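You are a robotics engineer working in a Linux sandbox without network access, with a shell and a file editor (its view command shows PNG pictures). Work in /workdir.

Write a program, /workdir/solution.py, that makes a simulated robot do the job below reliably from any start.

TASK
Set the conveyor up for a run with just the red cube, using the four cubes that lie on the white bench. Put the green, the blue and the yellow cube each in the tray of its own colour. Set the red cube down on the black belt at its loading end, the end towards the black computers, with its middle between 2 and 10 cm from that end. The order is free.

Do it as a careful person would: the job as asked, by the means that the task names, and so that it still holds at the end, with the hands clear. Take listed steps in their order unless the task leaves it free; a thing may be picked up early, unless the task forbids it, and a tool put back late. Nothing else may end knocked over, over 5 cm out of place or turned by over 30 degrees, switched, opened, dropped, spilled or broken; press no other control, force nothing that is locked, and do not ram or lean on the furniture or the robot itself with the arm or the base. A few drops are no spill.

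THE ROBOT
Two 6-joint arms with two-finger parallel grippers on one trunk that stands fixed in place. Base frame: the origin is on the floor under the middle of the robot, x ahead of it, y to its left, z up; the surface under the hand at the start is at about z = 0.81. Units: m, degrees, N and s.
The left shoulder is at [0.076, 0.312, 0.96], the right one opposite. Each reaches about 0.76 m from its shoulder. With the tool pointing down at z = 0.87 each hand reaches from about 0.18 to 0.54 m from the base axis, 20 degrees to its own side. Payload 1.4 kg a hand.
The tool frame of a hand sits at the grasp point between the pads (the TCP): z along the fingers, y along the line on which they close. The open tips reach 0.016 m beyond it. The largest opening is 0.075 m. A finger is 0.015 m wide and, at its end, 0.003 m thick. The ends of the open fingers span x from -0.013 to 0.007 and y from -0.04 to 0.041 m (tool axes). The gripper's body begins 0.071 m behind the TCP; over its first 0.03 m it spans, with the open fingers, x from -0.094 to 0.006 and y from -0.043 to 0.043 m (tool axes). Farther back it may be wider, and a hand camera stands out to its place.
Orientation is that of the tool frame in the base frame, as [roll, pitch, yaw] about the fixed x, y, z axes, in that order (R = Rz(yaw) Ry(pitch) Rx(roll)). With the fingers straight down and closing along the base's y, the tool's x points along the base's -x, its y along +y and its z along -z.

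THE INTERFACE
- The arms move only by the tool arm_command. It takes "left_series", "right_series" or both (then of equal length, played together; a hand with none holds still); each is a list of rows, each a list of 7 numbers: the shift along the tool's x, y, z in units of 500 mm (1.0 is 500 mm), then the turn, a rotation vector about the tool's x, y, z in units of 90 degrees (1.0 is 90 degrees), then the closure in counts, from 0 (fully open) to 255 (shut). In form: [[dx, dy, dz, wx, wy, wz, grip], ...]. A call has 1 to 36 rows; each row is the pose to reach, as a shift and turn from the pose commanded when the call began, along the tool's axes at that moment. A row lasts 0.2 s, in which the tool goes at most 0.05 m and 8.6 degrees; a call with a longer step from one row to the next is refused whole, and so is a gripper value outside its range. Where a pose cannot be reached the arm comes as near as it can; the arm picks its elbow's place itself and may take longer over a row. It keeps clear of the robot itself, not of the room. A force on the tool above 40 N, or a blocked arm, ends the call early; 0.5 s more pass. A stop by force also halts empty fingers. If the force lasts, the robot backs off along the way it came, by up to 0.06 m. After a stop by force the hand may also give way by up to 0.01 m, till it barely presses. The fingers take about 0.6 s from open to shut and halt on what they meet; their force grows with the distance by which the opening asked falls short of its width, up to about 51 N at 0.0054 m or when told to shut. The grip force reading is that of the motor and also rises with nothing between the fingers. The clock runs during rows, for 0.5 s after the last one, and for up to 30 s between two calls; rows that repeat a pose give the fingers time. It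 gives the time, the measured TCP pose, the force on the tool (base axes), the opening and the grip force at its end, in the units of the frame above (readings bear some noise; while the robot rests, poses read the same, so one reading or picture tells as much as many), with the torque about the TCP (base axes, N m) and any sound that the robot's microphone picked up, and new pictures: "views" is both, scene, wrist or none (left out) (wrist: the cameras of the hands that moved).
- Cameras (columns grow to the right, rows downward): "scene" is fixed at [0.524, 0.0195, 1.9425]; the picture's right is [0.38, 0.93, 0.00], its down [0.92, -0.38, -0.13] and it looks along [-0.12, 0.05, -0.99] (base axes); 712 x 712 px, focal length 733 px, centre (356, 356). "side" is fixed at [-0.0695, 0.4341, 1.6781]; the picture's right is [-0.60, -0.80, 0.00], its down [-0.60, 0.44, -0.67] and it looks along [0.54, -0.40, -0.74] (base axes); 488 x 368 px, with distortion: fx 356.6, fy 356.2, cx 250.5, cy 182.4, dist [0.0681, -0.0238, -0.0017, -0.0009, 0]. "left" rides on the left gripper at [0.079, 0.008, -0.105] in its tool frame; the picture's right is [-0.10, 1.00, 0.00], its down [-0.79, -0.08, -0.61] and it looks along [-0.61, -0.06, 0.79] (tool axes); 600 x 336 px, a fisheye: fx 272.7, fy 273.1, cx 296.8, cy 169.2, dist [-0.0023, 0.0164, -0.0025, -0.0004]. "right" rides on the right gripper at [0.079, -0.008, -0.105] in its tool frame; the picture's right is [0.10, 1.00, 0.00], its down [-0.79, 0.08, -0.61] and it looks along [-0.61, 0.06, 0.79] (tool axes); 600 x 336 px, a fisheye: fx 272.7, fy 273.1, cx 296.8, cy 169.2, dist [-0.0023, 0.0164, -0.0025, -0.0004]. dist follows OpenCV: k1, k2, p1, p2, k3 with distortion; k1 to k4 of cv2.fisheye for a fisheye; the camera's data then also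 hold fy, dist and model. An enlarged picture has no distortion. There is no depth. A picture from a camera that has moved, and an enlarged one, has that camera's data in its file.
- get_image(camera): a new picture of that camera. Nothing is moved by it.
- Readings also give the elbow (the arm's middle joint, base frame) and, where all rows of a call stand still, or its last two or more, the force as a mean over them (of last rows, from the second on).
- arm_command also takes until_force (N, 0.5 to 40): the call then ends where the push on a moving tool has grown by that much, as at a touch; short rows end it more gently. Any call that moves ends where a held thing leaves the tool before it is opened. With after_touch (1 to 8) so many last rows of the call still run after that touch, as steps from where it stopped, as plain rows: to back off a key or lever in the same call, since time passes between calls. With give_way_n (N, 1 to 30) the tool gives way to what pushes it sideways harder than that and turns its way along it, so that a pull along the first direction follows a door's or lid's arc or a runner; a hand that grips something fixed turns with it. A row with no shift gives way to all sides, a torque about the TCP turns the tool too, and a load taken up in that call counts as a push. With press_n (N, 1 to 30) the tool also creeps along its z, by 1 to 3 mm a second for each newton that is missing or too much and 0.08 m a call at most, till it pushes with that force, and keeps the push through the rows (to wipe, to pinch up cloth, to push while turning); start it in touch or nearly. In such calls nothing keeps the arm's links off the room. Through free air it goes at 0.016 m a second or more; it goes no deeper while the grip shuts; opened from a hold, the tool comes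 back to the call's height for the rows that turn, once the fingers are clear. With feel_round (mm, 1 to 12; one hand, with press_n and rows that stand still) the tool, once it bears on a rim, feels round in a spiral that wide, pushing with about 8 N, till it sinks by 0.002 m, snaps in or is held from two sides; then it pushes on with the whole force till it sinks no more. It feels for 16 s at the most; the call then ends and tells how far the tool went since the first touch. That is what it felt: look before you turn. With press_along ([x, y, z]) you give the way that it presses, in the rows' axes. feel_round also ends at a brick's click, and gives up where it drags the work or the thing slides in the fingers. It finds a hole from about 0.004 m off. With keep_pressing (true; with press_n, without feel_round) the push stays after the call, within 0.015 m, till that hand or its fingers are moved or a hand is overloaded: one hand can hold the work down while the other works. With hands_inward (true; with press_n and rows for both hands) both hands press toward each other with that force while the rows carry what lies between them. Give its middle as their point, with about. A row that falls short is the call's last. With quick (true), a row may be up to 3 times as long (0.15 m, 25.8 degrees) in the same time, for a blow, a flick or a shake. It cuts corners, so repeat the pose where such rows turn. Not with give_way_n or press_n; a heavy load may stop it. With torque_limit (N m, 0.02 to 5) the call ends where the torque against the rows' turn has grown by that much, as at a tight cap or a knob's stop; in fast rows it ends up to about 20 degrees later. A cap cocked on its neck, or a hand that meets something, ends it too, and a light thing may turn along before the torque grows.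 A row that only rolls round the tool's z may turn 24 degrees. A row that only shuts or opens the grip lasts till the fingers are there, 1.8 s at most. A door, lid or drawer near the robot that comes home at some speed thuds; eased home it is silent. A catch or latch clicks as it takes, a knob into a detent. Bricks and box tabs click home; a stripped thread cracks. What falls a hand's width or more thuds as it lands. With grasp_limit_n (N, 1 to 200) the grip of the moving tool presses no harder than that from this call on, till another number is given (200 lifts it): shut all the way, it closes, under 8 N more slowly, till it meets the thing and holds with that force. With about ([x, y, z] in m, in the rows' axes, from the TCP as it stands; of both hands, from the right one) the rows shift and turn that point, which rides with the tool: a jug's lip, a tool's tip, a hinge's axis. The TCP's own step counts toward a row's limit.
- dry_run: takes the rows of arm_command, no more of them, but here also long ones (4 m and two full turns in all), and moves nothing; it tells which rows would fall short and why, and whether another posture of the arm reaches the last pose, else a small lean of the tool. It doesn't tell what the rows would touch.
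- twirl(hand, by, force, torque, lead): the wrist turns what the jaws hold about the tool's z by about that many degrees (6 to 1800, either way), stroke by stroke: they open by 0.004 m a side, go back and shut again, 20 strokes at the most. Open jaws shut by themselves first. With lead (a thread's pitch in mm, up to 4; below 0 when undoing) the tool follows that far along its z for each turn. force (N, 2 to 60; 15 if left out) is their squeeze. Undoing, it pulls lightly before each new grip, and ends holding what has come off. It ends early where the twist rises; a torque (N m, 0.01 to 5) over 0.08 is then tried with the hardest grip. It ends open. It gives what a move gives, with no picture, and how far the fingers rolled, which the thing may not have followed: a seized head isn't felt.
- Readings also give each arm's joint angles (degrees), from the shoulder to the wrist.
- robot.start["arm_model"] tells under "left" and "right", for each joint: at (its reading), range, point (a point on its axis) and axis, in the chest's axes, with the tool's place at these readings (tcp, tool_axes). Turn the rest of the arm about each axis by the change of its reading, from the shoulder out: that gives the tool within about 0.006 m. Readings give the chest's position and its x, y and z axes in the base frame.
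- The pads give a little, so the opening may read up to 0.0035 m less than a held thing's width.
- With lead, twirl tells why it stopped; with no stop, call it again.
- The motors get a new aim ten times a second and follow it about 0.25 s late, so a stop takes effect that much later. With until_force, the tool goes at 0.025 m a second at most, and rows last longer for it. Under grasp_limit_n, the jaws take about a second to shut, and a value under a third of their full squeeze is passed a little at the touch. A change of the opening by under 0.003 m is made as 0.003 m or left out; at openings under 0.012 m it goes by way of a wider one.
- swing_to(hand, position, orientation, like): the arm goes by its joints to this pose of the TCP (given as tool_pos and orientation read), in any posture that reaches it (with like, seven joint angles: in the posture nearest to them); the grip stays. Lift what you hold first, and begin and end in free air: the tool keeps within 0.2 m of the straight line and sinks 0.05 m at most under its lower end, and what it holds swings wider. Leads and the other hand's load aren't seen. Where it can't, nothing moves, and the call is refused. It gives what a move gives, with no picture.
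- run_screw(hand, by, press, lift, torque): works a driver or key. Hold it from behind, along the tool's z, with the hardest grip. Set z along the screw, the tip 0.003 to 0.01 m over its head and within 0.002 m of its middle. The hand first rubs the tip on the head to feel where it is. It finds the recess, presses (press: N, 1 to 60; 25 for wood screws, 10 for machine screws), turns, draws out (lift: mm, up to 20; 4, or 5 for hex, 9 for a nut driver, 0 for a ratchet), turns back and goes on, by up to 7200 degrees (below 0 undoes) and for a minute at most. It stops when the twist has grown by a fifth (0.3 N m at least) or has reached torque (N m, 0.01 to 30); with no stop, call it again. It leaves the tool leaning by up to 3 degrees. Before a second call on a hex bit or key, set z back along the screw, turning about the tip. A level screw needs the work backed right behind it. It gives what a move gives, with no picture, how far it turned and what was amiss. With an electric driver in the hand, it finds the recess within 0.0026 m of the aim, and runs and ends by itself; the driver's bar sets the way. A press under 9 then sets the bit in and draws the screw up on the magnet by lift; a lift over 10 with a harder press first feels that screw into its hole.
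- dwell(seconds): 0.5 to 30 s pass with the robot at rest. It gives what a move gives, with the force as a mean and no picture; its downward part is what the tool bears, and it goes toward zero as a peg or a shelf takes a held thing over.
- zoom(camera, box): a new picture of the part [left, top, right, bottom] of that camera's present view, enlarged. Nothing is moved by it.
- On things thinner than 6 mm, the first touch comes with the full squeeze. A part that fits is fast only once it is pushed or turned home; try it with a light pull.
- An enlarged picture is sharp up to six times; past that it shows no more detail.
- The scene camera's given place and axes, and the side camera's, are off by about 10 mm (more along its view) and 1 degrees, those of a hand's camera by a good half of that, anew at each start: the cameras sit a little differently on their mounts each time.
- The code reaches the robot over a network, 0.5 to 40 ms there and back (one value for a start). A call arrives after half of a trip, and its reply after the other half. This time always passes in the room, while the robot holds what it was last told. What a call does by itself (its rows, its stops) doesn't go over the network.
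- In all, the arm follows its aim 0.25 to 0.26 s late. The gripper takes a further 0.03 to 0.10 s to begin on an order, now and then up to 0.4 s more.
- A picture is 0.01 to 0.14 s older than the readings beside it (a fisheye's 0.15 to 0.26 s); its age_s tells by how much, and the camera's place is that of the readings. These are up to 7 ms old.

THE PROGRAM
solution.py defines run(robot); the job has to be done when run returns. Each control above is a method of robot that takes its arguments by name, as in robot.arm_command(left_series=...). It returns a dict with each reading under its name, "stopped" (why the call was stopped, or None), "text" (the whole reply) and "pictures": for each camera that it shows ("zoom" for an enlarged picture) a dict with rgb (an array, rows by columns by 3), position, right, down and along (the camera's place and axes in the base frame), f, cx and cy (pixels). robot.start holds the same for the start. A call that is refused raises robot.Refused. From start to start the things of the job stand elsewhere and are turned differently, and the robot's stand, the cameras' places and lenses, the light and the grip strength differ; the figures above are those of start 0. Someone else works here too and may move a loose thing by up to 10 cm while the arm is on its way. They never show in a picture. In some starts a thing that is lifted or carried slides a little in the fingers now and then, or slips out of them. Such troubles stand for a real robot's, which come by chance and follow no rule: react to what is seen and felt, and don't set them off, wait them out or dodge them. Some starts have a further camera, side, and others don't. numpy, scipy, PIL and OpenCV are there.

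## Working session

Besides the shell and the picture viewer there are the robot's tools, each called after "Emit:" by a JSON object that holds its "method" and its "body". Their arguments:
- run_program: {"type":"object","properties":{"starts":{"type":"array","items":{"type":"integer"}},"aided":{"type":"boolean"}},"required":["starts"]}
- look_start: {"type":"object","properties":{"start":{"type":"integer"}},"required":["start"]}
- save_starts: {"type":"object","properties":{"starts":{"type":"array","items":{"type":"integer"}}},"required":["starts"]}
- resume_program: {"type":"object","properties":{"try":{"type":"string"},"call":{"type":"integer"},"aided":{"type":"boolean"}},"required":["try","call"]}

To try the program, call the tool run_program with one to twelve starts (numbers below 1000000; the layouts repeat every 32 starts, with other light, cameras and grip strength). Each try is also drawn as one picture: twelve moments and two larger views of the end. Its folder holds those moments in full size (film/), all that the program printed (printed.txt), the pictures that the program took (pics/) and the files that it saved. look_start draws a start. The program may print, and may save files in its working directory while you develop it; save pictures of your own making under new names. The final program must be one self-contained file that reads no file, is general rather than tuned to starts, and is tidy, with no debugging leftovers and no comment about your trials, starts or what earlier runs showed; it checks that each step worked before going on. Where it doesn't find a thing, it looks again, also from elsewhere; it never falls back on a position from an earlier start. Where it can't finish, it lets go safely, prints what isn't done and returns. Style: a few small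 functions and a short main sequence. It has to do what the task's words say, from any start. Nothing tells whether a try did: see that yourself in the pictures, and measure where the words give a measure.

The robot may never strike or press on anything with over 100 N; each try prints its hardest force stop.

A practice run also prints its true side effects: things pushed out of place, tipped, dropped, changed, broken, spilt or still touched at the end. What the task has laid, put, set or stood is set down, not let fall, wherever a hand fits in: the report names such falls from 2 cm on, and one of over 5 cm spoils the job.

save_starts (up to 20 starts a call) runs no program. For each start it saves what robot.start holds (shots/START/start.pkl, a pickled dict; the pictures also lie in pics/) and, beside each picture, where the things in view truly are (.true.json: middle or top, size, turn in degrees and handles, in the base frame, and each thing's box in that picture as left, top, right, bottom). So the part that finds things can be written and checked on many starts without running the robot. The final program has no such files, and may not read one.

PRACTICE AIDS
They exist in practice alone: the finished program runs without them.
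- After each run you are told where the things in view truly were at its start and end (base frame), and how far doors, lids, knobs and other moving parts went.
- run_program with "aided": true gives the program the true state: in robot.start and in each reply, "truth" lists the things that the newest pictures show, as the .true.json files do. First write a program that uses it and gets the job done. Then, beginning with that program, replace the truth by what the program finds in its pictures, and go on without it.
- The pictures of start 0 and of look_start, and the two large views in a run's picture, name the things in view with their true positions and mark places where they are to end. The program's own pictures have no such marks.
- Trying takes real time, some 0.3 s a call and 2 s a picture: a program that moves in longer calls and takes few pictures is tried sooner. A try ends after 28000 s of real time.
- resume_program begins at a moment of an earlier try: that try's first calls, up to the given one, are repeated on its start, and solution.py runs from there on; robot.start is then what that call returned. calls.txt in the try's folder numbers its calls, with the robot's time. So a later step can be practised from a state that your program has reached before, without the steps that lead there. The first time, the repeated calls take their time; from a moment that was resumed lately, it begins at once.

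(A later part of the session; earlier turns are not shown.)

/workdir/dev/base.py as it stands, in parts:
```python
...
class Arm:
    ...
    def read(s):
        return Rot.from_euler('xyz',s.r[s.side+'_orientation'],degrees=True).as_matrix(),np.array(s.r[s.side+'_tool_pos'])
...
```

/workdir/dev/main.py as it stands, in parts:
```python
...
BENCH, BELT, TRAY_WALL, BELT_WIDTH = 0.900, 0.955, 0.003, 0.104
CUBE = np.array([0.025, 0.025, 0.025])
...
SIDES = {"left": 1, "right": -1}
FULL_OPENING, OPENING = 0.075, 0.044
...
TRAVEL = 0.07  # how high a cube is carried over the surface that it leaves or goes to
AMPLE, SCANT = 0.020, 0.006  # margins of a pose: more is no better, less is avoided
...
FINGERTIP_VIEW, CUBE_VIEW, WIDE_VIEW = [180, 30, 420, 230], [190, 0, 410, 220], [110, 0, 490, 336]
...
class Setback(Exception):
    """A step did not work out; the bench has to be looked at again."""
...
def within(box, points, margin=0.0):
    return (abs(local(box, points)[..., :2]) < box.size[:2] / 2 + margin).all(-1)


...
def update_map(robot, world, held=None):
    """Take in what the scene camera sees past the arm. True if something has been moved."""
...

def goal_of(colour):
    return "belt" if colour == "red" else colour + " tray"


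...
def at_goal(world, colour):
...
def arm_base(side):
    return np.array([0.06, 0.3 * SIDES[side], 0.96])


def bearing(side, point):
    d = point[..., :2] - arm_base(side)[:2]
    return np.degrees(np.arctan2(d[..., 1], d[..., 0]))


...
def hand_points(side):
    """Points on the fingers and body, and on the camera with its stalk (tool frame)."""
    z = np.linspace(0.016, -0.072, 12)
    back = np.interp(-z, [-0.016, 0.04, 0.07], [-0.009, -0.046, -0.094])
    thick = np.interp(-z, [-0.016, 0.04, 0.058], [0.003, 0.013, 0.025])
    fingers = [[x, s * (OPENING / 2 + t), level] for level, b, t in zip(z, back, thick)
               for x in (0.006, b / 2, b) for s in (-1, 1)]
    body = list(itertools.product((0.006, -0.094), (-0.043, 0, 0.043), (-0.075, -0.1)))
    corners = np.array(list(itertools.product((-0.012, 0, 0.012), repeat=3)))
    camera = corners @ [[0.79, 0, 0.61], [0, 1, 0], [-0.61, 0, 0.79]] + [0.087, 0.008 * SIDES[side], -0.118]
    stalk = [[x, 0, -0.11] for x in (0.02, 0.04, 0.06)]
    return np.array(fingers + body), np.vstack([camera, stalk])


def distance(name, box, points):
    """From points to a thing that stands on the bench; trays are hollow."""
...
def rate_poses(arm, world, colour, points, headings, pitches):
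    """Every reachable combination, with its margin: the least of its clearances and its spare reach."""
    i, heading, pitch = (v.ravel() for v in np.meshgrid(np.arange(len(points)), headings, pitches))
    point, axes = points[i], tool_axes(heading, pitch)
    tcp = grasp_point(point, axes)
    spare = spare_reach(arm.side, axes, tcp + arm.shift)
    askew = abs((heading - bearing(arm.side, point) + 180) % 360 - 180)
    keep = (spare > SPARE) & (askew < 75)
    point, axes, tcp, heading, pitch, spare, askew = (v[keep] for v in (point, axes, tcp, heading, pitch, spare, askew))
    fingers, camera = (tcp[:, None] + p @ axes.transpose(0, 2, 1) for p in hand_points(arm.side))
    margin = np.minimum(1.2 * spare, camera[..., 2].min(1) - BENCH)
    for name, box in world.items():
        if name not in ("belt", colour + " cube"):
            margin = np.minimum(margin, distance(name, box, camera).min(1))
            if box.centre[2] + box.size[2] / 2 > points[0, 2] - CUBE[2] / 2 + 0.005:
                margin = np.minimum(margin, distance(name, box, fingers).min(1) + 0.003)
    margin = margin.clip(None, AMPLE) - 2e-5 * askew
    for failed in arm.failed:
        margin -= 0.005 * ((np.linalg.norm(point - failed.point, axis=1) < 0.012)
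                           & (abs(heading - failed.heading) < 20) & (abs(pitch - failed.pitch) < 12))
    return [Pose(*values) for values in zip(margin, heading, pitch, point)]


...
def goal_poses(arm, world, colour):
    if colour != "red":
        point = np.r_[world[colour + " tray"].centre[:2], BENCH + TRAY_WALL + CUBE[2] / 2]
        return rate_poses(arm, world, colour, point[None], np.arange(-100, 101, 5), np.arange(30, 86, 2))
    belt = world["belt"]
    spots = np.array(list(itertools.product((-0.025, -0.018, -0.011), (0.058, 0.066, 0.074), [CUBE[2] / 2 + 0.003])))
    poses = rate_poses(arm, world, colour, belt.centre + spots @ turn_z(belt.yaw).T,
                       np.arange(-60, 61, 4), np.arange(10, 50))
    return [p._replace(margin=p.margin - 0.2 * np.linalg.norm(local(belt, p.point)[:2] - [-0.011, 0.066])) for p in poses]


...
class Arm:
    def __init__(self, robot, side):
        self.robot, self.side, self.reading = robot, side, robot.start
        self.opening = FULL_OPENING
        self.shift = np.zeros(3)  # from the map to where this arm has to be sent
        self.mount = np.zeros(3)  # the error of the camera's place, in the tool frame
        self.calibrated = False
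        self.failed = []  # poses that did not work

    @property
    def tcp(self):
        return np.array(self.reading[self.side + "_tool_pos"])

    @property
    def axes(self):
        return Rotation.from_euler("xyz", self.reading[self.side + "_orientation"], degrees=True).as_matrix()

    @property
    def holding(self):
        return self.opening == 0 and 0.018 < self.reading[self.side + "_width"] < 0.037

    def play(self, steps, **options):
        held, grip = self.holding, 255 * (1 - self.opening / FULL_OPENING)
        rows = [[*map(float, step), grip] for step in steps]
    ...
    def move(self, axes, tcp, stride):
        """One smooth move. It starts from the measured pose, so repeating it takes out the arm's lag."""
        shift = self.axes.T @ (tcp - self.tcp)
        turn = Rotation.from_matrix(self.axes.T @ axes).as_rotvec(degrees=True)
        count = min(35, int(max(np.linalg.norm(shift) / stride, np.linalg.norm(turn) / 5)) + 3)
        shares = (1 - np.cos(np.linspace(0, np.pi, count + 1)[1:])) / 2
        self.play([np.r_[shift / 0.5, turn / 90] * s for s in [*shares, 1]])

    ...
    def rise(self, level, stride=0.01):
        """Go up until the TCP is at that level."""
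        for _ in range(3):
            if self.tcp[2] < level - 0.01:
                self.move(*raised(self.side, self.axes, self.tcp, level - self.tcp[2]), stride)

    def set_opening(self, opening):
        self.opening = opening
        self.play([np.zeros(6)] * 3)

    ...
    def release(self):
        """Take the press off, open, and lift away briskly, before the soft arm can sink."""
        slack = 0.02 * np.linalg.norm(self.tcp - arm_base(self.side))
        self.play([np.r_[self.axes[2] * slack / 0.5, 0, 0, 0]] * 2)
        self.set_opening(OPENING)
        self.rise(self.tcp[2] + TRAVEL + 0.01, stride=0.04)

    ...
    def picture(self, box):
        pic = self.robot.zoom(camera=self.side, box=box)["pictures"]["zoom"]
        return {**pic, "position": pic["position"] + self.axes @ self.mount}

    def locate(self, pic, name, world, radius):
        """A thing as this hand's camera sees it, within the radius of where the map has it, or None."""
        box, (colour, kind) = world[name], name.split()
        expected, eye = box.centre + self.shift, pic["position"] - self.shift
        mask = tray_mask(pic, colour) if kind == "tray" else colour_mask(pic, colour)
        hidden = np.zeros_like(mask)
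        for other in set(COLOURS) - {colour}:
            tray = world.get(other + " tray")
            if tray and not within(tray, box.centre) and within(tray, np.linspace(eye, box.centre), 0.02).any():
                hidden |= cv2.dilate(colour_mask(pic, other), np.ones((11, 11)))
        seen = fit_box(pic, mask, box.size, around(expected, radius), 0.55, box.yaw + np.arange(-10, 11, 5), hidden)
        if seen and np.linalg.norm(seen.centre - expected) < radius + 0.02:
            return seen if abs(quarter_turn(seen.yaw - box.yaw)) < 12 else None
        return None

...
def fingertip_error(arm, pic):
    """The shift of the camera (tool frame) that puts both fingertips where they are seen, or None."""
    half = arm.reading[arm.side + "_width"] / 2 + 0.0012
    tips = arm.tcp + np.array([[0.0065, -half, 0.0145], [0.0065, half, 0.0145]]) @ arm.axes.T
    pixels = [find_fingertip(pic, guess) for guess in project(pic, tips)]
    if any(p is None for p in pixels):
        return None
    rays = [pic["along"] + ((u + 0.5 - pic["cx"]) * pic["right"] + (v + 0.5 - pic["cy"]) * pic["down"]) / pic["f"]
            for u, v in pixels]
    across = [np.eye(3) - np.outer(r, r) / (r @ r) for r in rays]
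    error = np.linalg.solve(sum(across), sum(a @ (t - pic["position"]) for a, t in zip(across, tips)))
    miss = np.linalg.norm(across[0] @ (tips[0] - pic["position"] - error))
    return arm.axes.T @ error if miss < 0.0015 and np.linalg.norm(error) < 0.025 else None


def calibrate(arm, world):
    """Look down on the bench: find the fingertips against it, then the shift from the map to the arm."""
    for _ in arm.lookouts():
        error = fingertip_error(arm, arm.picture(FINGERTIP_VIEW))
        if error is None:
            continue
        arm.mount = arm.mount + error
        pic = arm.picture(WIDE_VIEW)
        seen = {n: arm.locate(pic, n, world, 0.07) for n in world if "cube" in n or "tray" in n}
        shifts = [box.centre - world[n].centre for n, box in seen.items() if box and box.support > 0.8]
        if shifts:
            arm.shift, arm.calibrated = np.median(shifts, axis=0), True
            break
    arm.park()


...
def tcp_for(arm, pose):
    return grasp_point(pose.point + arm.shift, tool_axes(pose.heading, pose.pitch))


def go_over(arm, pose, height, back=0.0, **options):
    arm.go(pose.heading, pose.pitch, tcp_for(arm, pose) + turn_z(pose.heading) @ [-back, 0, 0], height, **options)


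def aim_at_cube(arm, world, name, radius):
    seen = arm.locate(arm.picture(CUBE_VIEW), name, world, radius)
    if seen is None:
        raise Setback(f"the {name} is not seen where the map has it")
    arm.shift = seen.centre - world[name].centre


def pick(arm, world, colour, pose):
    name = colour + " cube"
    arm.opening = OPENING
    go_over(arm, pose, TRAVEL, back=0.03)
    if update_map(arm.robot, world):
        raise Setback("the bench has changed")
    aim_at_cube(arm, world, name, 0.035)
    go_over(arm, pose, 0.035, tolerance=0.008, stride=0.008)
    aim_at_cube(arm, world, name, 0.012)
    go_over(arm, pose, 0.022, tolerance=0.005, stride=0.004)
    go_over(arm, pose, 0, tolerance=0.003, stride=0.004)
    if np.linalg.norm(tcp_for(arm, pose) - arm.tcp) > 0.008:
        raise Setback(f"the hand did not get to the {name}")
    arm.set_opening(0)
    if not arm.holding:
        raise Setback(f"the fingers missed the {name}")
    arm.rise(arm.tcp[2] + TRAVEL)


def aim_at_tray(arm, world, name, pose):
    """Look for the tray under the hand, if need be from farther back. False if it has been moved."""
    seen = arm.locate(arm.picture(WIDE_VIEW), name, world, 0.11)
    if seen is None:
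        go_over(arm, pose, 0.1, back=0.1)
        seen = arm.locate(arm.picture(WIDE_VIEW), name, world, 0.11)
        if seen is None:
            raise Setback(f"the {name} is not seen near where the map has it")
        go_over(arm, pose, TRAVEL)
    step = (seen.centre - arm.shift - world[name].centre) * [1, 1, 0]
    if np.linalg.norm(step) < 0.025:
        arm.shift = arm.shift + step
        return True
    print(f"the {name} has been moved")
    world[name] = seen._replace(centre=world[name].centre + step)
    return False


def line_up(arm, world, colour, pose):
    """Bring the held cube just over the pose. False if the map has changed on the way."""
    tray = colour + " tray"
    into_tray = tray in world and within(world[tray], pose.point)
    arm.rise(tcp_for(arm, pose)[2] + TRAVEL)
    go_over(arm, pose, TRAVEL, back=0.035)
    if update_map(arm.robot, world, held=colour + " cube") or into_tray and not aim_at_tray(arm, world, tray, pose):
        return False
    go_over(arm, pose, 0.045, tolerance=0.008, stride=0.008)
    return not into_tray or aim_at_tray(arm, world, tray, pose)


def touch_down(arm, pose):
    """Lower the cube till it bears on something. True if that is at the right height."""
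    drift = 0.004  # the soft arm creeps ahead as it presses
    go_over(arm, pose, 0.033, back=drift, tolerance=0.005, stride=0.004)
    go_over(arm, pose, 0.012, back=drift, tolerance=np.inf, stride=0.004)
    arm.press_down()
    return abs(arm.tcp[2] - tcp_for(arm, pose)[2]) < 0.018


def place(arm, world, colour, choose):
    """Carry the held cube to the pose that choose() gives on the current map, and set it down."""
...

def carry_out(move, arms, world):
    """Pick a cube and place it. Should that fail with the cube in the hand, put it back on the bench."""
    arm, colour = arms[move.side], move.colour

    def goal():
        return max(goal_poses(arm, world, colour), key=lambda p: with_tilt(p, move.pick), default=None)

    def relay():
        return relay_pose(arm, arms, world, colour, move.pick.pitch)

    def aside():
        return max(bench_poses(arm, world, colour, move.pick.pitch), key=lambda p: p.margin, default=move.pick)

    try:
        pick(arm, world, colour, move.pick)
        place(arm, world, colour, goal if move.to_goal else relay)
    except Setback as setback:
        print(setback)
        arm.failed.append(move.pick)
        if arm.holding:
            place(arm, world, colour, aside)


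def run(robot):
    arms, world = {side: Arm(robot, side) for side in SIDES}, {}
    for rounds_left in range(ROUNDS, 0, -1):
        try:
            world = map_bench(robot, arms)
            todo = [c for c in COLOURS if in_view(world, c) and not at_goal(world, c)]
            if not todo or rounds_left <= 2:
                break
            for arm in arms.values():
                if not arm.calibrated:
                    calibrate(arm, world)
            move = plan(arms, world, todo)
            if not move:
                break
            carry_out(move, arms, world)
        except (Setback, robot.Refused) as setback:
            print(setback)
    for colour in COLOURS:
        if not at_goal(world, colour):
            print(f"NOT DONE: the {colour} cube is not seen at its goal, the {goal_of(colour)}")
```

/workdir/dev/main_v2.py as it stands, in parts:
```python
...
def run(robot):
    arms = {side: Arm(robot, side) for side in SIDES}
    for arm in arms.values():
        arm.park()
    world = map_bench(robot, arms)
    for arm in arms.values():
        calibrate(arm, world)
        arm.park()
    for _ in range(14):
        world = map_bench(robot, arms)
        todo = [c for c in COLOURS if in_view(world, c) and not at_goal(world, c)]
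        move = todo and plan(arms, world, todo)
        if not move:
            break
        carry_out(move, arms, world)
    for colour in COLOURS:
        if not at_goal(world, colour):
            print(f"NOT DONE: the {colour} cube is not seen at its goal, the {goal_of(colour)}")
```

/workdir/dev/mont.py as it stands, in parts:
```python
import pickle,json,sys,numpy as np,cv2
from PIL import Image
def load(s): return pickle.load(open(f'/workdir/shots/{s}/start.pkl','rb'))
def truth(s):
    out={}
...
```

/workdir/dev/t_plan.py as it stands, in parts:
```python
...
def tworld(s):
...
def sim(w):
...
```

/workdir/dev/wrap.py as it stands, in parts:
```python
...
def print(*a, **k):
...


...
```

```bash
cd /workdir/dev; cp main.py main_v4.py; python - <<'EOF'
s=open('main.py').read()
def rep(a,b):
    global s
    assert s.count(a)==1,(s.count(a),a)
    s=s.replace(a,b)
def between(a,b,new):
    global s
    i=s.index(a);j=s.index(b,i)
    s=s[:i]+new+s[j:]
rep('''    @property
    def holding(self):
''','''    @property
    def reach(self):
        return np.linalg.norm(self.tcp - arm_base(self.side))

    @property
    def holding(self):
''')
rep('''        slack = 0.02 * np.linalg.norm(self.tcp - arm_base(self.side))
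        self.play([np.r_[self.axes[2] * slack / 0.5, 0, 0, 0]] * 2)
''','''        slack = 0.02 * self.reach
        self.play([np.r_[self.axes[2] * slack / 0.5, 0, 0, 0]] * 2)
''')
rep('tcp_for(arm, pose)[2]) < 0.018','tcp_for(arm, pose)[2]) < 0.04 * arm.reach')
rep('np.linalg.norm(seen.centre - expected) < radius + 0.02','np.linalg.norm(seen.centre - expected) < radius')
rep('arm.locate(pic, n, world, 0.07)','arm.locate(pic, n, world, 0.08)')
s=s.replace('name, world, 0.11)','name, world, 0.125)')
between('def aim_at_cube(','    go_over(arm, pose, 0.022','''def aim_at_cube(arm, world, colour):
    """Correct the arm's shift by where its camera sees the cube. True if little was left to correct."""
    name, view = colour + " cube", CUBE_VIEW
    if colour != "red" and at_goal(world, colour):  # against its tray a cube hardly shows
        name, view = colour + " tray", WIDE_VIEW
    seen, before = arm.locate(arm.picture(view), name, world, 0.027), arm.shift
    if seen is None:
        return False
    arm.shift = seen.centre - world[name].centre
    return np.linalg.norm(arm.shift - before) < 0.01


def pick(arm, world, colour, pose):
    name = colour + " cube"
    arm.opening = OPENING
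    go_over(arm, pose, TRAVEL, back=0.03)
    if update_map(arm.robot, world):
        raise Setback("the bench has changed")
    aim_at_cube(arm, world, colour)
    for _ in range(3):
        go_over(arm, pose, 0.035, tolerance=0.008, stride=0.008)
        if aim_at_cube(arm, world, colour):
            break
    else:
        arm.calibrated = False
        raise Setback(f"the {name} is not seen where the map has it")
''')
rep('''    """Pick a cube and place it. Should that fail with the cube in the hand, put it back on the bench."""
''','''    """Pick a cube and place it. False if that fails; a cube that is still held then goes back on the bench."""
''')
rep('''            place(arm, world, colour, aside)
''','''            place(arm, world, colour, aside)
        return False
    return True
''')
rep('''    arms, world = {side: Arm(robot, side) for side in SIDES}, {}
''','''    arms = {side: Arm(robot, side) for side in SIDES}
    world, set_down = {}, set()
''')
rep('and not at_goal(world, c)]','and not (c in set_down and at_goal(world, c))]')
rep('''            carry_out(move, arms, world)
        except''','''            if carry_out(move, arms, world):
                set_down.add(move.colour)
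        except''')
open('main.py','w').write(s)
EOF
python - <<'EOF'
import json,glob
for f in glob.glob('/workdir/shots/4/pics/*scene*.true.json'):
    print([t for t in json.load(open(f))['things'] if 'loading' in t['name']])
EOF
grep -nE "pick/rise|touch_down |> plan" /workdir/runs/015_start25/dbg.txt | cut -c1-150
```

```text
[{'name': 'belt loading end', 'top': [0.754, 0.003, 0.955], 'size': [0.09, 0.09], 'yaw': -92.0}]
33:   > plan 0.4s Move(margin=np.float64(0.018598489003724544), colour='yellow', side='left', pick=Pose(margin=np.float64(0.019117985721642777), headi
45:22 53.8 l pick/rise 11 [0.5625, 0.2524, 0.982] [-175.2, 26.6, -141.7] F [-1.0, 0.4, -2.5] w 0.0242 
46:23 55.3 l pick/rise 5 [0.5622, 0.2526, 0.9998] [-173.4, 28.0, -140.8] F [5.2, -0.8, 1.5] w 0.0242 
58:   > touch_down 0.0s (np.True_, Pose(margin=np.float64(0.017618614824244982), heading=np.int64(-10), pitch=np.int64(68), point=array([0.4858, 0.387
67:   > plan 0.3s Move(margin=np.float64(0.018559305731221252), colour='blue', side='left', pick=Pose(margin=np.float64(0.01908896860979301), heading=
80:48 104.0 l pick/rise 11 [0.5481, 0.144, 0.9841] [-174.7, 28.4, -151.9] F [-1.1, 0.6, -1.5] w 0.024 
81:49 105.5 l pick/rise 5 [0.5475, 0.1437, 0.9916] [-174.0, 28.9, -151.6] F [8.5, -3.6, 1.1] w 0.024 
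93:   > touch_down 0.0s (np.True_, Pose(margin=np.float64(0.01760189001157831), heading=np.int64(-40), pitch=np.int64(66), point=array([0.4391, 0.0986
101:   > plan 0.2s Move(margin=np.float64(0.01658168083031929), colour='green', side='left', pick=Pose(margin=np.float64(0.016947391701938982), headin
113:72 154.4 l pick/rise 11 [0.5604, 0.0246, 0.9814] [-175.5, 42.1, -172.0] F [-0.7, 0.1, -1.6] w 0.024 
114:73 155.9 l pick/rise 5 [0.5597, 0.0251, 1.0021] [-173.4, 43.7, -170.7] F [6.3, -4.7, 1.2] w 0.024 
127:   > touch_down 0.0s (np.True_, Pose(margin=np.float64(0.015840253112414368), heading=np.int64(-30), pitch=np.int64(52), point=array([ 0.4544, -0.
136:   > plan 0.0s Move(margin=np.float64(0.0062227239866742955), colour='red', side='right', pick=Pose(margin=np.float64(0.006741646206246095), headi
148:98 207.6 r pick/rise 11 [0.514, 0.0045, 0.982] [-175.9, 47.0, -120.3] F [5.2, 3.3, 1.0] w 0.0242 
149:99 209.1 r pick/rise 5 [0.5128, 0.0033, 0.9996] [-174.6, 48.6, -119.5] F [8.5, 4.6, 1.5] w 0.0242 
161:   > touch_down 0.0s (np.True_, Pose(margin=np.float64(0.008592993431781345), heading=np.int64(20), pitch=np.int64(17), point=array([ 0.7201, -0.0
```

```bash
cd /workdir/dev; cat > drop.py <<'EOF'

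# ---- development: drop each cube once on its way
_line_up, _dropped, _rng = line_up, set(), None


def line_up(arm, world, colour, pose):
    global _rng
    if _rng is None:
        _rng = np.random.default_rng(int(abs(arm.tcp[0]) * 1e4) + SEED)
    if colour in _dropped:
        return _line_up(arm, world, colour, pose)
    _dropped.add(colour)
    arm.rise(tcp_for(arm, pose)[2] + TRAVEL)
    kind = _rng.choice(KINDS)
    start = world[colour + " cube"].centre
    p = pose
    if kind == "path":
        t = _rng.uniform(0.4, 0.85)
        p = pose._replace(point=np.r_[(start + t * (pose.point - start))[:2], pose.point[2]])
    elif kind == "wrong" and colour != "red":
        t = min((world[c + " tray"] for c in ("green", "blue", "yellow") if c != colour), key=lambda b: np.linalg.norm(b.centre - pose.point))
        p = pose._replace(point=np.r_[t.centre[:2] + _rng.uniform(-0.02, 0.02, 2), pose.point[2]], heading=bearing(arm.side, t.centre))
    go_over(arm, p, TRAVEL, back=_rng.uniform(0, 0.035) if p is pose else 0)
    arm.reading = arm.robot.arm_command(**{arm.side + "_series": [[0, 0, 0, 0, 0, 0, 120]] * 3})
    raise Setback(f"TEST DROP {colour} {kind} at {arm.tcp.round(3)}")
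EOF
cat > mkd.sh <<'EOF'
(cat /workdir/dev/main.py; echo "SEED=$1"; echo "KINDS=$2"; cat /workdir/dev/drop.py /workdir/dev/wrap.py) > /workdir/solution.py
EOF
sh mkd.sh 0 '["path","goal","wrong"]'
```

```text
(no output)
```

Emit:
{"method": "resume_program", "body": {"try": "015_start19", "call": 1}}

```text
start 19: the program ran to its end; ended at 794 s after 394 calls; force stops 0; side effects: cube red was dropped, not set down; red cube was let fall 6 cm into its place; picture: runs/016_start19/film.png
truly, at the start (base frame, m): yellow cube middle [0.587, 0.062, 0.912], turned -167.0 degrees; yellow tray middle [0.441, 0.28, 0.916], turned 122.0 degrees; blue cube middle [0.579, -0.01, 0.912], turned 156.0 degrees; blue tray middle [0.445, 0.06, 0.916], turned -71.0 degrees; green cube middle [0.619, -0.096, 0.912], turned -95.0 degrees; green tray middle [0.491, -0.234, 0.916], turned -157.0 degrees; red cube middle [0.504, -0.113, 0.912], turned 10.0 degrees; belt loading end top [0.754, -0.097, 0.955], turned -92.0 degrees
truly, at the end (base frame, m): yellow cube middle [0.445, 0.272, 0.915], turned -21.0 degrees; yellow tray middle [0.441, 0.278, 0.916], turned 122.0 degrees; blue cube middle [0.468, 0.262, 0.915], turned -10.0 degrees; blue tray middle [0.445, 0.06, 0.916], turned -71.0 degrees; green cube middle [0.497, -0.232, 0.915], turned 26.0 degrees; green tray middle [0.491, -0.234, 0.916], turned -157.0 degrees; red cube middle [0.773, -0.101, 0.967], turned 50.0 degrees; belt loading end top [0.754, -0.097, 0.955], turned -92.0 degrees
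truly, parts that move: stabiliser button slides from 0 (shut) to 2 (open) mm: -0 at the start, -0 to -0 on the way, -0 at the end; near computer button slides from 0 (shut) to 2 (open) mm: -0 at the start, -0 to -0 on the way, -0 at the end
TEST DROP red wrong at [ 0.728 -0.105  1.051]
TEST DROP blue wrong at [0.433 0.288 1.001]
TEST DROP green goal at [ 0.475 -0.241  1.005]
the green cube has been moved
the bench has changed
TEST DROP yellow path at [0.495 0.193 1.002]
the yellow cube could not be set down there
the blue cube has been moved
the blue cube is not seen where the map has it
the blue cube has been moved
the yellow cube could not be set down there
the blue cube is not seen where the map has it
the hand did not get to the blue cube
the blue cube is not seen where the map has it
the blue cube is not seen where the map has it
the blue cube is not seen where the map has it
the blue cube is not seen where the map has it
NOT DONE: the blue cube is not seen at its goal, the blue tray
```

Emit:
{"method": "resume_program", "body": {"try": "015_start22", "call": 1}}

```text
start 22: the program ran to its end; ended at 406 s after 196 calls; force stops 0; side effects: cube red was dropped, not set down; red cube was let fall 5 cm into its place; picture: runs/017_start22/film.png
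truly, at the start (base frame, m): yellow cube middle [0.586, 0.105, 0.912], turned 98.0 degrees; yellow tray middle [0.521, 0.372, 0.916], turned 149.0 degrees; blue cube middle [0.587, 0.026, 0.912], turned -85.0 degrees; blue tray middle [0.492, 0.046, 0.916], turned -142.0 degrees; green cube middle [0.591, -0.035, 0.912], turned -176.0 degrees; green tray middle [0.501, -0.183, 0.916], turned -151.0 degrees; red cube middle [0.498, -0.056, 0.912], turned -176.0 degrees; belt loading end top [0.754, -0.047, 0.955], turned -92.0 degrees
truly, at the end (base frame, m): yellow cube middle [0.521, 0.375, 0.915], turned -126.0 degrees; yellow tray middle [0.521, 0.372, 0.916], turned 149.0 degrees; blue cube middle [0.493, 0.048, 0.915], turned 132.0 degrees; blue tray middle [0.492, 0.046, 0.916], turned -142.0 degrees; green cube middle [0.495, -0.191, 0.915], turned -128.0 degrees; green tray middle [0.499, -0.176, 0.916], turned -149.0 degrees; red cube middle [0.732, -0.064, 0.967], turned 108.0 degrees; belt loading end top [0.754, -0.047, 0.955], turned -91.0 degrees
truly, parts that move: stabiliser button slides from 0 (shut) to 2 (open) mm: -0 at the start, -0 to -0 on the way, -0 at the end; near computer button slides from 0 (shut) to 2 (open) mm: -0 at the start, -0 to -0 on the way, -0 at the end; pump button slides from 0 (shut) to 2 (open) mm: -0 at the start, -0 to -0 on the way, -0 at the end
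TEST DROP yellow goal at [0.509 0.364 1.005]
TEST DROP green path at [ 0.547 -0.1    1.007]
TEST DROP red goal at [ 0.71  -0.057  1.052]
TEST DROP blue wrong at [ 0.499 -0.163  1.006]
```

Emit:
{"method": "resume_program", "body": {"try": "015_start26", "call": 1}}

```text
start 26: the program ran to its end; ended at 1316 s after 634 calls; force stops 0; side effects: blue tray was pushed out of place; cube red was dropped, not set down; red cube was let fall 5 cm into its place; picture: runs/018_start26/film.png
truly, at the start (base frame, m): yellow cube middle [0.572, 0.183, 0.912], turned 114.0 degrees; yellow tray middle [0.416, 0.198, 0.916], turned 13.0 degrees; blue cube middle [0.592, 0.038, 0.912], turned -172.0 degrees; blue tray middle [0.491, 0.062, 0.916], turned -91.0 degrees; green cube middle [0.556, -0.102, 0.912], turned 19.0 degrees; green tray middle [0.456, -0.223, 0.916], turned 92.0 degrees; red cube middle [0.512, -0.125, 0.912], turned -84.0 degrees; belt loading end top [0.754, -0.097, 0.955], turned -92.0 degrees
truly, at the end (base frame, m): yellow cube middle [0.54, -0.202, 0.915], turned -125.0 degrees; yellow tray middle [0.421, 0.198, 0.916], turned 12.0 degrees; blue cube middle [0.572, -0.193, 0.915], turned -52.0 degrees; blue tray middle [0.563, -0.226, 0.916], turned 39.0 degrees; green cube middle [0.524, -0.223, 0.915], turned -49.0 degrees; green tray middle [0.448, -0.223, 0.916], turned 92.0 degrees; red cube middle [0.736, -0.109, 0.967], turned 15.0 degrees; belt loading end top [0.754, -0.097, 0.955], turned -91.0 degrees
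truly, parts that move: stabiliser button slides from 0 (shut) to 2 (open) mm: -0 at the start, -0 to -0 on the way, -0 at the end; pump button slides from 0 (shut) to 2 (open) mm: -0 at the start, -0 to -0 on the way, -0 at the end; near computer button slides from 0 (shut) to 2 (open) mm: -0 at the start, -0 to -0 on the way, -0 at the end
TEST DROP green wrong at [0.478 0.059 0.997]
TEST DROP yellow wrong at [0.499 0.079 0.99 ]
TEST DROP red goal at [ 0.699 -0.126  1.053]
TEST DROP blue path at [0.518 0.061 0.99 ]
the blue tray is not seen near where the map has it
the blue tray is not seen near where the map has it
the green cube has been moved
the blue cube could not be set down there
the blue cube is not seen where the map has it
the blue cube is not seen where the map has it
the hand did not get to the blue cube
the fingers missed the green cube
the yellow cube is not seen where the map has it
the fingers missed the green cube
the yellow cube is not seen where the map has it
the fingers missed the green cube
the yellow cube is not seen where the map has it
NOT DONE: the yellow cube is not seen at its goal, the yellow tray
```

```bash
cd /workdir/dev; python summ.py 016 017 018 | cut -c1-330; grep -h -o "red cube [^;]*" /workdir/runs/016_start19/dbg.txt | tail -1
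```

```text
== 016_start19
 calTrue,[-0.0067,0.012,-0.0023],[0.0068,-0.0006,0.0041] calTrue,[-0.007,0.0154,0.0034],[0.0039,-0.0019,-0.0048]
 #16 red r m19 h12 p42: c1.00(-12,21,8) c1.00(-14,18,6) w241 [#30 TEST DROP red wrong at [ 0.728 -0.105  1.051]]
 #33 blue l m17 h-23 p50: c1.00(-10,4,2) c1.00(-12,3,2) w239 [#48 TEST DROP blue wrong at [0.433 0.288 1.001]]
 #51 green r m17 h-4 p48: c1.00(-13,18,6) c1.00(-12,13,4) w241 [#63 TEST DROP green goal at [ 0.475 -0.241  1.005]]
 #66 green r m14 h-65 p62: [#68 the green cube has been moved] [#68 the bench has changed]
 #71 yellow l m14 h4 p52: c1.00(-10,6,2) c1.00(-10,8,1) w241 [#84 TEST DROP yellow path at [0.495 0.193 1.002]]
 #87 yellow l m14 h13 p62: c1.00(-9,8,0) c1.00(-9,8,-0) w241 t0.96(-9,12,1) t0.95(-8,11,-0) TDF p62(2,-3,24) t1.00(-7,9,2) t0.93(-8,10,1) TDF p50(7,-3,27) t0.92(-8,12,0) t0.91(-8,11,-2) TDF p74(3,-3,22) t0.92(-8,11,2) t0.92(-8,12,0) TDF p62(4,-4,24) t0.88(-9,12,0) t0.92(-8,11,-1) TDF p74(4,-1,22) [#146 the yellow cube could not 
 #163 blue l m13 h-21 p64: NONE#166 NONE#168 c0.79(6,-3,-9) NONE#172 [#172 the blue cube is not seen where the map has it] NONE#179 t1.00(-7,8,-2) t0.71(-12,6,0) NONE#179 c1.00(-9,10,-1) c0.68(30,34,-25) c0.84(41,32,-64) calTrue,[-0.0066,0.0102,-0.0023],[0.0068,-0.0006,0.0039]
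 #180 green r m13 h-64 p50: t1.00(-11,14,0) t1.00(-11,10,-0) w241 t1.00(-11,16,9) t0.93(-12,18,6) TDT p50(6,-0,4)
 #205 yellow l m12 h-20 p50: c1.00(-9,5,0) c1.00(-10,4,0) w239 t1.00(-15,8,-4) t1.00(-14,5,-4) TDF p50(2,2,21) t0.98(-8,10,4) t0.91(-8,11,2) TDF p50(4,-2,27) t1.00(-9,8,-1) t0.96(-8,5,-2) TDF p50(9,-0,23) [#247 the blue cube has been moved] t1.00(-11,6,-3) t0.93(-10,5,-3) TDF p50(9,1,22) [#255 the yellow cube could not be set do
 #272 yellow l m14 h-21 p52: c1.00(-12,5,2) c1.00(-12,3,1) w241 t0.89(-10,9,-1) t0.88(-11,6,-1) TDT p76(0,2,1)
 #296 blue l m6 h-25 p62: NONE#299 NONE#301 NONE#303 NONE#305 [#305 the blue cube is not seen where the map has it] NONE#312 t1.00(-7,8,-2) t0.71(-12,6,-0) NONE#312 NONE#312 c0.68(24,33,-18) NONE#312 calTrue,[-0.0069,0.0075,-0.0025],[0.0065,-0.0009,0.0038]
 #313 blue l m5 h-24 p82: c0.55(-8,6,-1) c0.59(-9,4,-1) [#323 the hand did not get to the blue cube]
 #329 blue l m5 h-26 p50: NONE#332 NONE#334 NONE#336 NONE#338 [#338 the blue cube is not seen where the map has it] NONE#345 t1.00(-7,8,-2) t0.66(-12,6,0) NONE#345 NONE#345 c0.66(21,39,-15) NONE#345 calTrue,[-0.0068,0.0076,-0.0022],[0.0067,-0.0007,0.0038]
 #346 blue l m5 h-27 p36: NONE#349 NONE#351 NONE#353 NONE#355 [#355 the blue cube is not seen where the map has it] NONE#362 t1.00(-7,8,-2) t0.66(-12,6,0) c0.62(2,23,-2) c0.61(14,-2,-3) c0.68(23,34,-17) NONE#362 calTrue,[-0.0072,0.0077,-0.0018],[0.0072,-0.0006,0.0037]
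 #363 blue l m2 h-27 p64: NONE#366 NONE#368 NONE#370 NONE#372 [#372 the blue cube is not seen where the map has it] NONE#380 t1.00(-7,8,-2) t0.66(-13,6,1) c0.63(7,20,-2) c0.61(15,-2,-4) c0.68(24,31,-18) NONE#380 calTrue,[-0.0071,0.0077,-0.0019],[0.0071,-0.0007,0.0035]
 #381 blue l m2 h-27 p80: NONE#384 NONE#386 NONE#388 NONE#390 [#390 the blue cube is not seen where the map has it] [#394 NOT DONE: the blue cube is not seen at its goal, the blue tray]
== 017_start22
 calTrue,[-0.0029,0.0129,0.0081],[-0.0058,-0.0077,0.0037] calTrue,[-0.0062,0.0283,0.0056],[-0.0058,0.003,0.0107]
 #18 yellow l m17 h10 p54: c1.00(-5,11,10) c1.00(-5,14,8) w241 [#33 TEST DROP yellow goal at [0.509 0.364 1.005]]
 #36 green r m17 h4 p48: c1.00(-5,28,12) c1.00(-5,25,9) w242 [#48 TEST DROP green path at [ 0.547 -0.1    1.007]]
 #51 green r m18 h34 p62: c0.80(-4,26,6) c0.83(-7,26,5) w242 t0.92(-5,17,6) t0.94(-7,19,4) TDT p66(3,-1,-2)
 #78 red r m16 h92 p52: c1.00(-10,26,4) c1.00(-12,27,3) w242 [#92 TEST DROP red goal at [ 0.71  -0.057  1.052]]
 #95 red r m19 h20 p22: c0.94(-6,24,18) c0.89(-7,24,16) w242 TDT p20(-1,0,-3)
 #122 blue l m11 h3 p50: c0.67(-5,7,10) c0.70(-5,9,10) w241 [#137 TEST DROP blue wrong at [ 0.499 -0.163  1.006]]
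 #140 yellow l m11 h-32 p84: t0.85(-3,31,4) t0.83(-4,29,1) w242 t0.91(-4,32,5) t0.88(-4,29,2) TDT p80(-2,2,4)
 #165 blue r m7 h28 p56: c0.83(-1,28,6) c0.88(-9,26,7) w24 t0.96(-9,32,10) t0.94(-11,32,8) TDT p60(-0,1,-5)
== 018_start26
 calTrue,[-0.0032,0.0113,-0.0166],[-0.0073,-0.001,0.0047] calTrue,[-0.0021,0.0198,-0.001],[0.0017,-0.0034,0.0064]
 #12 green r m19 h21 p64: c0.88(-0,14,1) c0.92(-1,12,0) w241 [#25 TEST DROP green wrong at [0.478 0.059 0.997]]
 #28 yellow l m18 h25 p66: c1.00(-4,14,-11) c1.00(-4,14,-8) w241 [#40 TEST DROP yellow wrong at [0.499 0.079 0.99 ]]
 #43 red r m18 h6 p44: c1.00(-4,11,4) c1.00(-3,9,4) w241 [#57 TEST DROP red goal at [ 0.699 -0.126  1.053]]
 #60 red r m17 h26 p20: c1.00(-4,10,7) c1.00(-5,12,7) w241 TDT p20(0,-0,-2)
 #84 blue l m6 h-2 p52: c0.81(-2,13,-13) c0.76(2,15,-11) w241 [#96 TEST DROP blue path at [0.518 0.061 0.99 ]]
 #124 blue l m11 h-87 p54: t0.96(-15,10,-3) t0.74(-14,11,-4) w265 NONE#138 NONE#140 [#140 the blue tray is not seen near where the map has it] TDT p54(1,-3,6)
 #178 blue r m16 h-42 p68: t0.96(-6,10,1) t0.94(-6,8,1) w26 NONE#191 NONE#193 [#193 the blue tray is not seen near where the map has it] TDF p68(-1,-1,35) TDF p68(-1,-1,34) [#213 the green cube has been moved] TDF p68(-2,-2,32) TDF p68(-1,-1,31) [#232 the blue cube could not be set down there]
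 #265 blue r m17 h-36 p54: NONE#268 NONE#270 NONE#272 NONE#274 [#274 the blue cube is not seen where the map has it] t0.73(-20,12,-1) NONE#306 t0.69(4,15,3) c0.59(35,-38,32) NONE#306 NONE#306 t0.73(-14,18,5) NONE#309 NONE#309 c0.59(53,42,-11) NONE#309 NONE#309 NONE#312 c1.00(-11,25,4) t1.00(0,10,-1) NONE#312 NONE#312 NONE#312 ca
 #313 blue r m13 h-31 p54: NONE#316 NONE#318 NONE#320 NONE#322 [#322 the blue cube is not seen where the map has it] t0.77(-20,12,-1) NONE#353 t0.69(4,15,3) NONE#353 NONE#353 NONE#353 t0.73(-14,17,5) NONE#356 NONE#356 NONE#356 c0.59(60,61,9) NONE#356 NONE#359 c1.00(-7,26,4) t1.00(-0,10,0) c0.57(-10,32,7) NONE#359 NONE#359 calTru
 #360 blue r m8 h-52 p50: t0.95(-7,9,4) t0.97(-8,7,4) [#370 the hand did not get to the blue cube]
 #399 green r m13 h-51 p82: t0.96(-6,10,-1) t0.96(-7,8,-2) w [#407 the fingers missed the green cube]
 #435 yellow l m15 h-68 p60: NONE#439 NONE#441 NONE#443 NONE#445 [#445 the yellow cube is not seen where the map has it] t0.71(-13,10,-3) NONE#476 NONE#476 NONE#476 NONE#476 c0.60(-27,-34,-25) t0.80(13,12,-12) NONE#479 c1.00(-9,37,-21) t0.67(9,-5,-20) NONE#479 NONE#479 c0.79(-14,52,-7) NONE#479 calTrue,[-0.0091,0.037,-0.0212],[-
 #480 green r m11 h15 p38: t1.00(-2,9,5) t1.00(-3,10,4) w [#489 the fingers missed the green cube]
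 #517 yellow l m7 h13 p72: NONE#520 NONE#522 NONE#524 NONE#526 [#526 the yellow cube is not seen where the map has it] t0.70(-13,10,-3) NONE#558 NONE#558 NONE#558 NONE#558 NONE#558 t0.81(31,-18,-26) calTrue,[0.0308,-0.0181,-0.0262],[-0.0072,-0.0008,0.0046]
 #559 green r m13 h-43 p70: t1.00(-6,9,-0) t1.00(-7,8,-1) w [#568 the fingers missed the green cube]
 #596 yellow l m14 h-66 p48: NONE#600 NONE#602 NONE#604 NONE#606 [#606 the yellow cube is not seen where the map has it] [#634 NOT DONE: the yellow cube is not seen at its goal, the yellow tray]
red cube [ 0.7903 -0.11    0.9675] 50 s1.00
```

View /workdir/runs/018_start26/film.png

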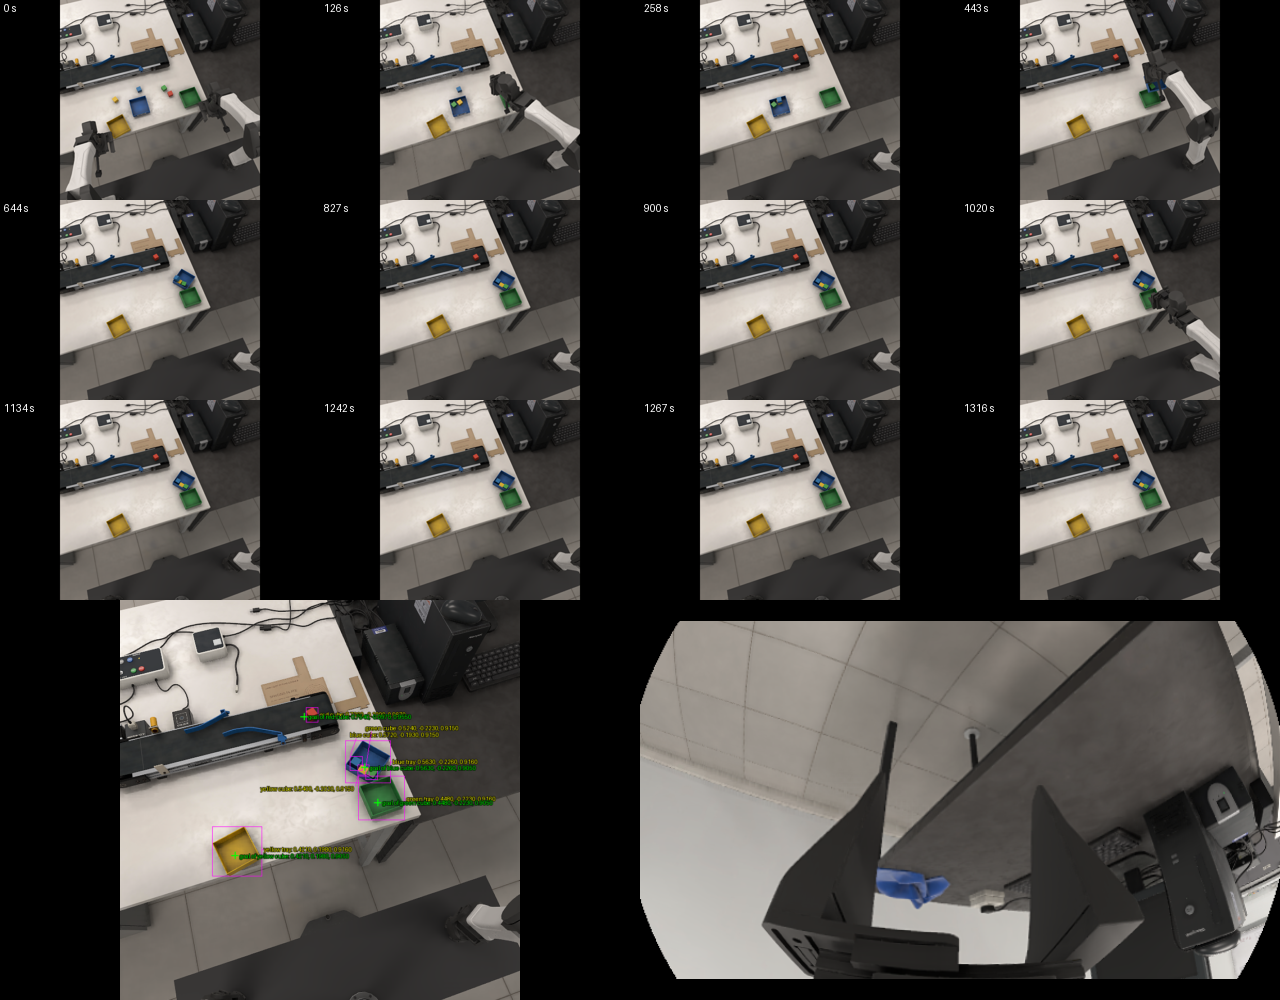

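```bash
cd /workdir/dev; python - <<'EOF'
s=open('main.py').read()
def rep(a,b):
    global s
    assert s.count(a)==1,(s.count(a),a)
    s=s.replace(a,b)
def between(a,b,new):
    global s
    i=s.index(a);j=s.index(b,i)
    s=s[:i]+new+s[j:]
rep('''def goal_of(colour):
''','''def obstacles(world, colour):
    return {name: box for name, box in world.items() if name not in ("belt", colour + " cube")}


def tray_around(world, point):
    """The name of the tray that holds the point, or None."""
    return next((name for name, box in world.items() if "tray" in name and within(box, point)), None)


def goal_of(colour):
''')
rep('''    """Points on the fingers and body, and on the camera with its stalk (tool frame)."""
''','''    """Points on the fingers and body, on the fingertips' way as they close, and on the camera (tool frame)."""
''')
rep('''    corners = np.array(list(itertools.product((-0.012, 0, 0.012), repeat=3)))
''','''    sweep = list(itertools.product((-0.007, 0.005), np.linspace(-0.5, 0.5, 19) * OPENING, (0, 0.014)))
    corners = np.array(list(itertools.product((-0.012, 0, 0.012), repeat=3)))
''')
rep('return np.array(fingers + body), np.vstack([camera, stalk])','return np.array(fingers + body), np.array(sweep), np.vstack([camera, stalk])')
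between('    fingers, camera = (tcp','    margin = margin.clip(None, AMPLE)','''    fingers, sweep, camera = (tcp[:, None] + p @ axes.transpose(0, 2, 1) for p in hand_points(arm.side))
    margin = np.minimum(1.2 * spare, camera[..., 2].min(1) - BENCH)
    for name, box in obstacles(world, colour).items():
        margin = np.minimum(margin, distance(name, box, camera).min(1))
        if box.centre[2] + box.size[2] / 2 > points[0, 2] - CUBE[2] / 2 + 0.005:
            margin = np.minimum(margin, distance(name, box, fingers).min(1) + 0.003)
            margin[distance(name, box, sweep).min(1) < 0] = -1
''')
rep('''        return rate_poses(arm, world, colour, point[None], np.arange(-100''','''        if any(distance(name, box, point) < CUBE[0] for name, box in obstacles(world, colour).items()):
            return []
        return rate_poses(arm, world, colour, point[None], np.arange(-100''')
rep('''    for name, box in world.items():
        if name not in ("belt", colour + " cube"):
            spots = spots[~within(box, spots, 0.03)]
''','''    for box in obstacles(world, colour).values():
        spots = spots[~within(box, spots, 0.03)]
''')
between('    name, view = colour + " cube", CUBE_VIEW','    if seen is None:\n        return False','''    tray = tray_around(world, world[colour + " cube"].centre)  # its walls would hide the cube: go by the tray
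    name, view = (tray, WIDE_VIEW) if tray else (colour + " cube", CUBE_VIEW)
    seen, before = arm.locate(arm.picture(view), name, world, 0.027), arm.shift
''')
rep('''    if not arm.holding:
        raise Setback(f"the fingers missed the {name}")
''','''    if not CUBE[0] - 0.004 < arm.width < CUBE[0] + 0.0003:
        arm.set_opening(OPENING)
        raise Setback(f"the fingers did not close on the {name} alone")
''')
rep('''    @property
    def holding(self):
        return self.opening == 0 and 0.018 < self.reading[self.side + "_width"] < 0.037
''','''    @property
    def width(self):
        return self.reading[self.side + "_width"]

    @property
    def holding(self):
        return self.opening == 0 and self.width > 0.018
''')
rep('half = arm.reading[arm.side + "_width"] / 2','half = arm.width / 2')
rep('''    tray = colour + " tray"
    into_tray = tray in world and within(world[tray], pose.point)
''','''    tray = tray_around(world, pose.point)
''')
rep('or into_tray and not aim','or tray and not aim')
rep('return not into_tray or','return not tray or')
# a cube that has come to lie at its goal is left there
rep('''    """Pick a cube and place it. False if that fails; a cube that is still held then goes back on the bench."""
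''','''    """Pick a cube and place it. Should that fail with the cube in the hand, put it back on the bench."""
''')
rep('''        return False
    return True


def run''','''

def run''')
rep('''    arms = {side: Arm(robot, side) for side in SIDES}
    world, set_down = {}, set()
''','''    arms, world = {side: Arm(robot, side) for side in SIDES}, {}
''')
rep('and not (c in set_down and at_goal(world, c))]','and not at_goal(world, c)]')
rep('''            if carry_out(move, arms, world):
                set_down.add(move.colour)
''','''            carry_out(move, arms, world)
''')
open('main.py','w').write(s)
EOF
python -c "
from t_plan import *
for s in (0,21,24,31):print(sim(tworld(s)))"; cat /workdir/runs/01[045]*/dbg.txt | grep "pick/set_opening" | awk '{print $NF}' | sort | uniq -c; sh mkd.sh 0 '["goal"]'
```

```text
 bl(80:19 80:18) yl(84:19 84:17) rl(42:19 24:20) gr(70:12 68:18)
 gl(54:20 54:16) rl(42:20 20:17) yl(66:9 66:17) bl(62:20 66:17)
 br(56:17 56:17) yl(56:19 66:17) rr(42:19 21:18) gr(60:8 60:17)
 yl(62:19 66:17) bl(58:20 66:18) gr(42:16 48:15) rl(38:8 20:17)
     12 0.0239
     14 0.024
     44 0.0241
     20 0.0242
      5 0.0243
      1 0.0244
```

Emit:
{"method": "resume_program", "body": {"try": "015_start22", "call": 1}}

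```text
start 22: the program ran to its end; ended at 294 s after 138 calls; force stops 0; side effects: none; picture: runs/019_start22/film.png
truly, at the start (base frame, m): yellow cube middle [0.586, 0.105, 0.912], turned 98.0 degrees; yellow tray middle [0.521, 0.372, 0.916], turned 149.0 degrees; blue cube middle [0.587, 0.026, 0.912], turned -85.0 degrees; blue tray middle [0.492, 0.046, 0.916], turned -142.0 degrees; green cube middle [0.591, -0.035, 0.912], turned -176.0 degrees; green tray middle [0.501, -0.183, 0.916], turned -151.0 degrees; red cube middle [0.498, -0.056, 0.912], turned -176.0 degrees; belt loading end top [0.754, -0.047, 0.955], turned -92.0 degrees
truly, at the end (base frame, m): yellow cube middle [0.5, 0.391, 0.915], turned 41.0 degrees; yellow tray middle [0.521, 0.372, 0.916], turned 149.0 degrees; blue cube middle [0.489, 0.06, 0.915], turned -142.0 degrees; blue tray middle [0.492, 0.046, 0.916], turned -142.0 degrees; green cube middle [0.506, -0.178, 0.915], turned -145.0 degrees; green tray middle [0.501, -0.183, 0.916], turned -151.0 degrees; red cube middle [0.726, -0.065, 0.967], turned 107.0 degrees; belt loading end top [0.754, -0.047, 0.955], turned -91.0 degrees
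truly, parts that move: stabiliser button slides from 0 (shut) to 2 (open) mm: -0 at the start, -0 to -0 on the way, -0 at the end; near computer button slides from 0 (shut) to 2 (open) mm: -0 at the start, -0 to -0 on the way, -0 at the end
TEST DROP yellow goal at [0.51  0.367 1.008]
the cube slipped out of the fingers
TEST DROP green goal at [ 0.51  -0.174  1.003]
the cube slipped out of the fingers
TEST DROP red goal at [ 0.696 -0.046  1.053]
the cube slipped out of the fingers
the red cube is not seen where the map has it
TEST DROP blue goal at [0.48  0.058 1.008]
the cube slipped out of the fingers
```

```bash
cd /workdir/dev; python summ.py 019 | cut -c1-250 | grep " red "; sed -i 's/^    raise Setback(f"TEST DROP/    arm.opening = 0.04\n    raise Setback(f"TEST DROP/; s/^    if colour in _dropped:/    if colour in _dropped or "wrong" in _dropped and KINDS == ["wrong"]:/; s/^    start = world\[colour/    _dropped.add(kind if colour != "red" else "")\n    start = world[colour/' drop.py; sh mkd.sh 1 '["path"]'
```

```text
 #50 red r m13 h93 p52: c1.00(-7,39,-0) c1.00(-10,40,0) w239 [#64 TEST DROP red goal at [ 0.696 -0.046  1.053]] [#65 the cube slipped out of the fingers]
 #69 red r m19 h22 p22: NONE#72 NONE#74 c0.68(-6,21,15) c1.00(6,23,20) [#79 the red cube is not seen where the map has it] t0.99(-5,15,3) t0.91(3,24,4) NONE#89 c0.98(-14,4,18) NONE#89 NONE#89 NONE#89 calTrue,[-0.0048,0.0154,0.0035],[-0.0056,0.0033,0.
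 #90 red r m16 h21 p22: NONE#94 c0.89(-10,26,13) c1.00(-8,24,16) w241 TDT p20(-1,0,-0)
```

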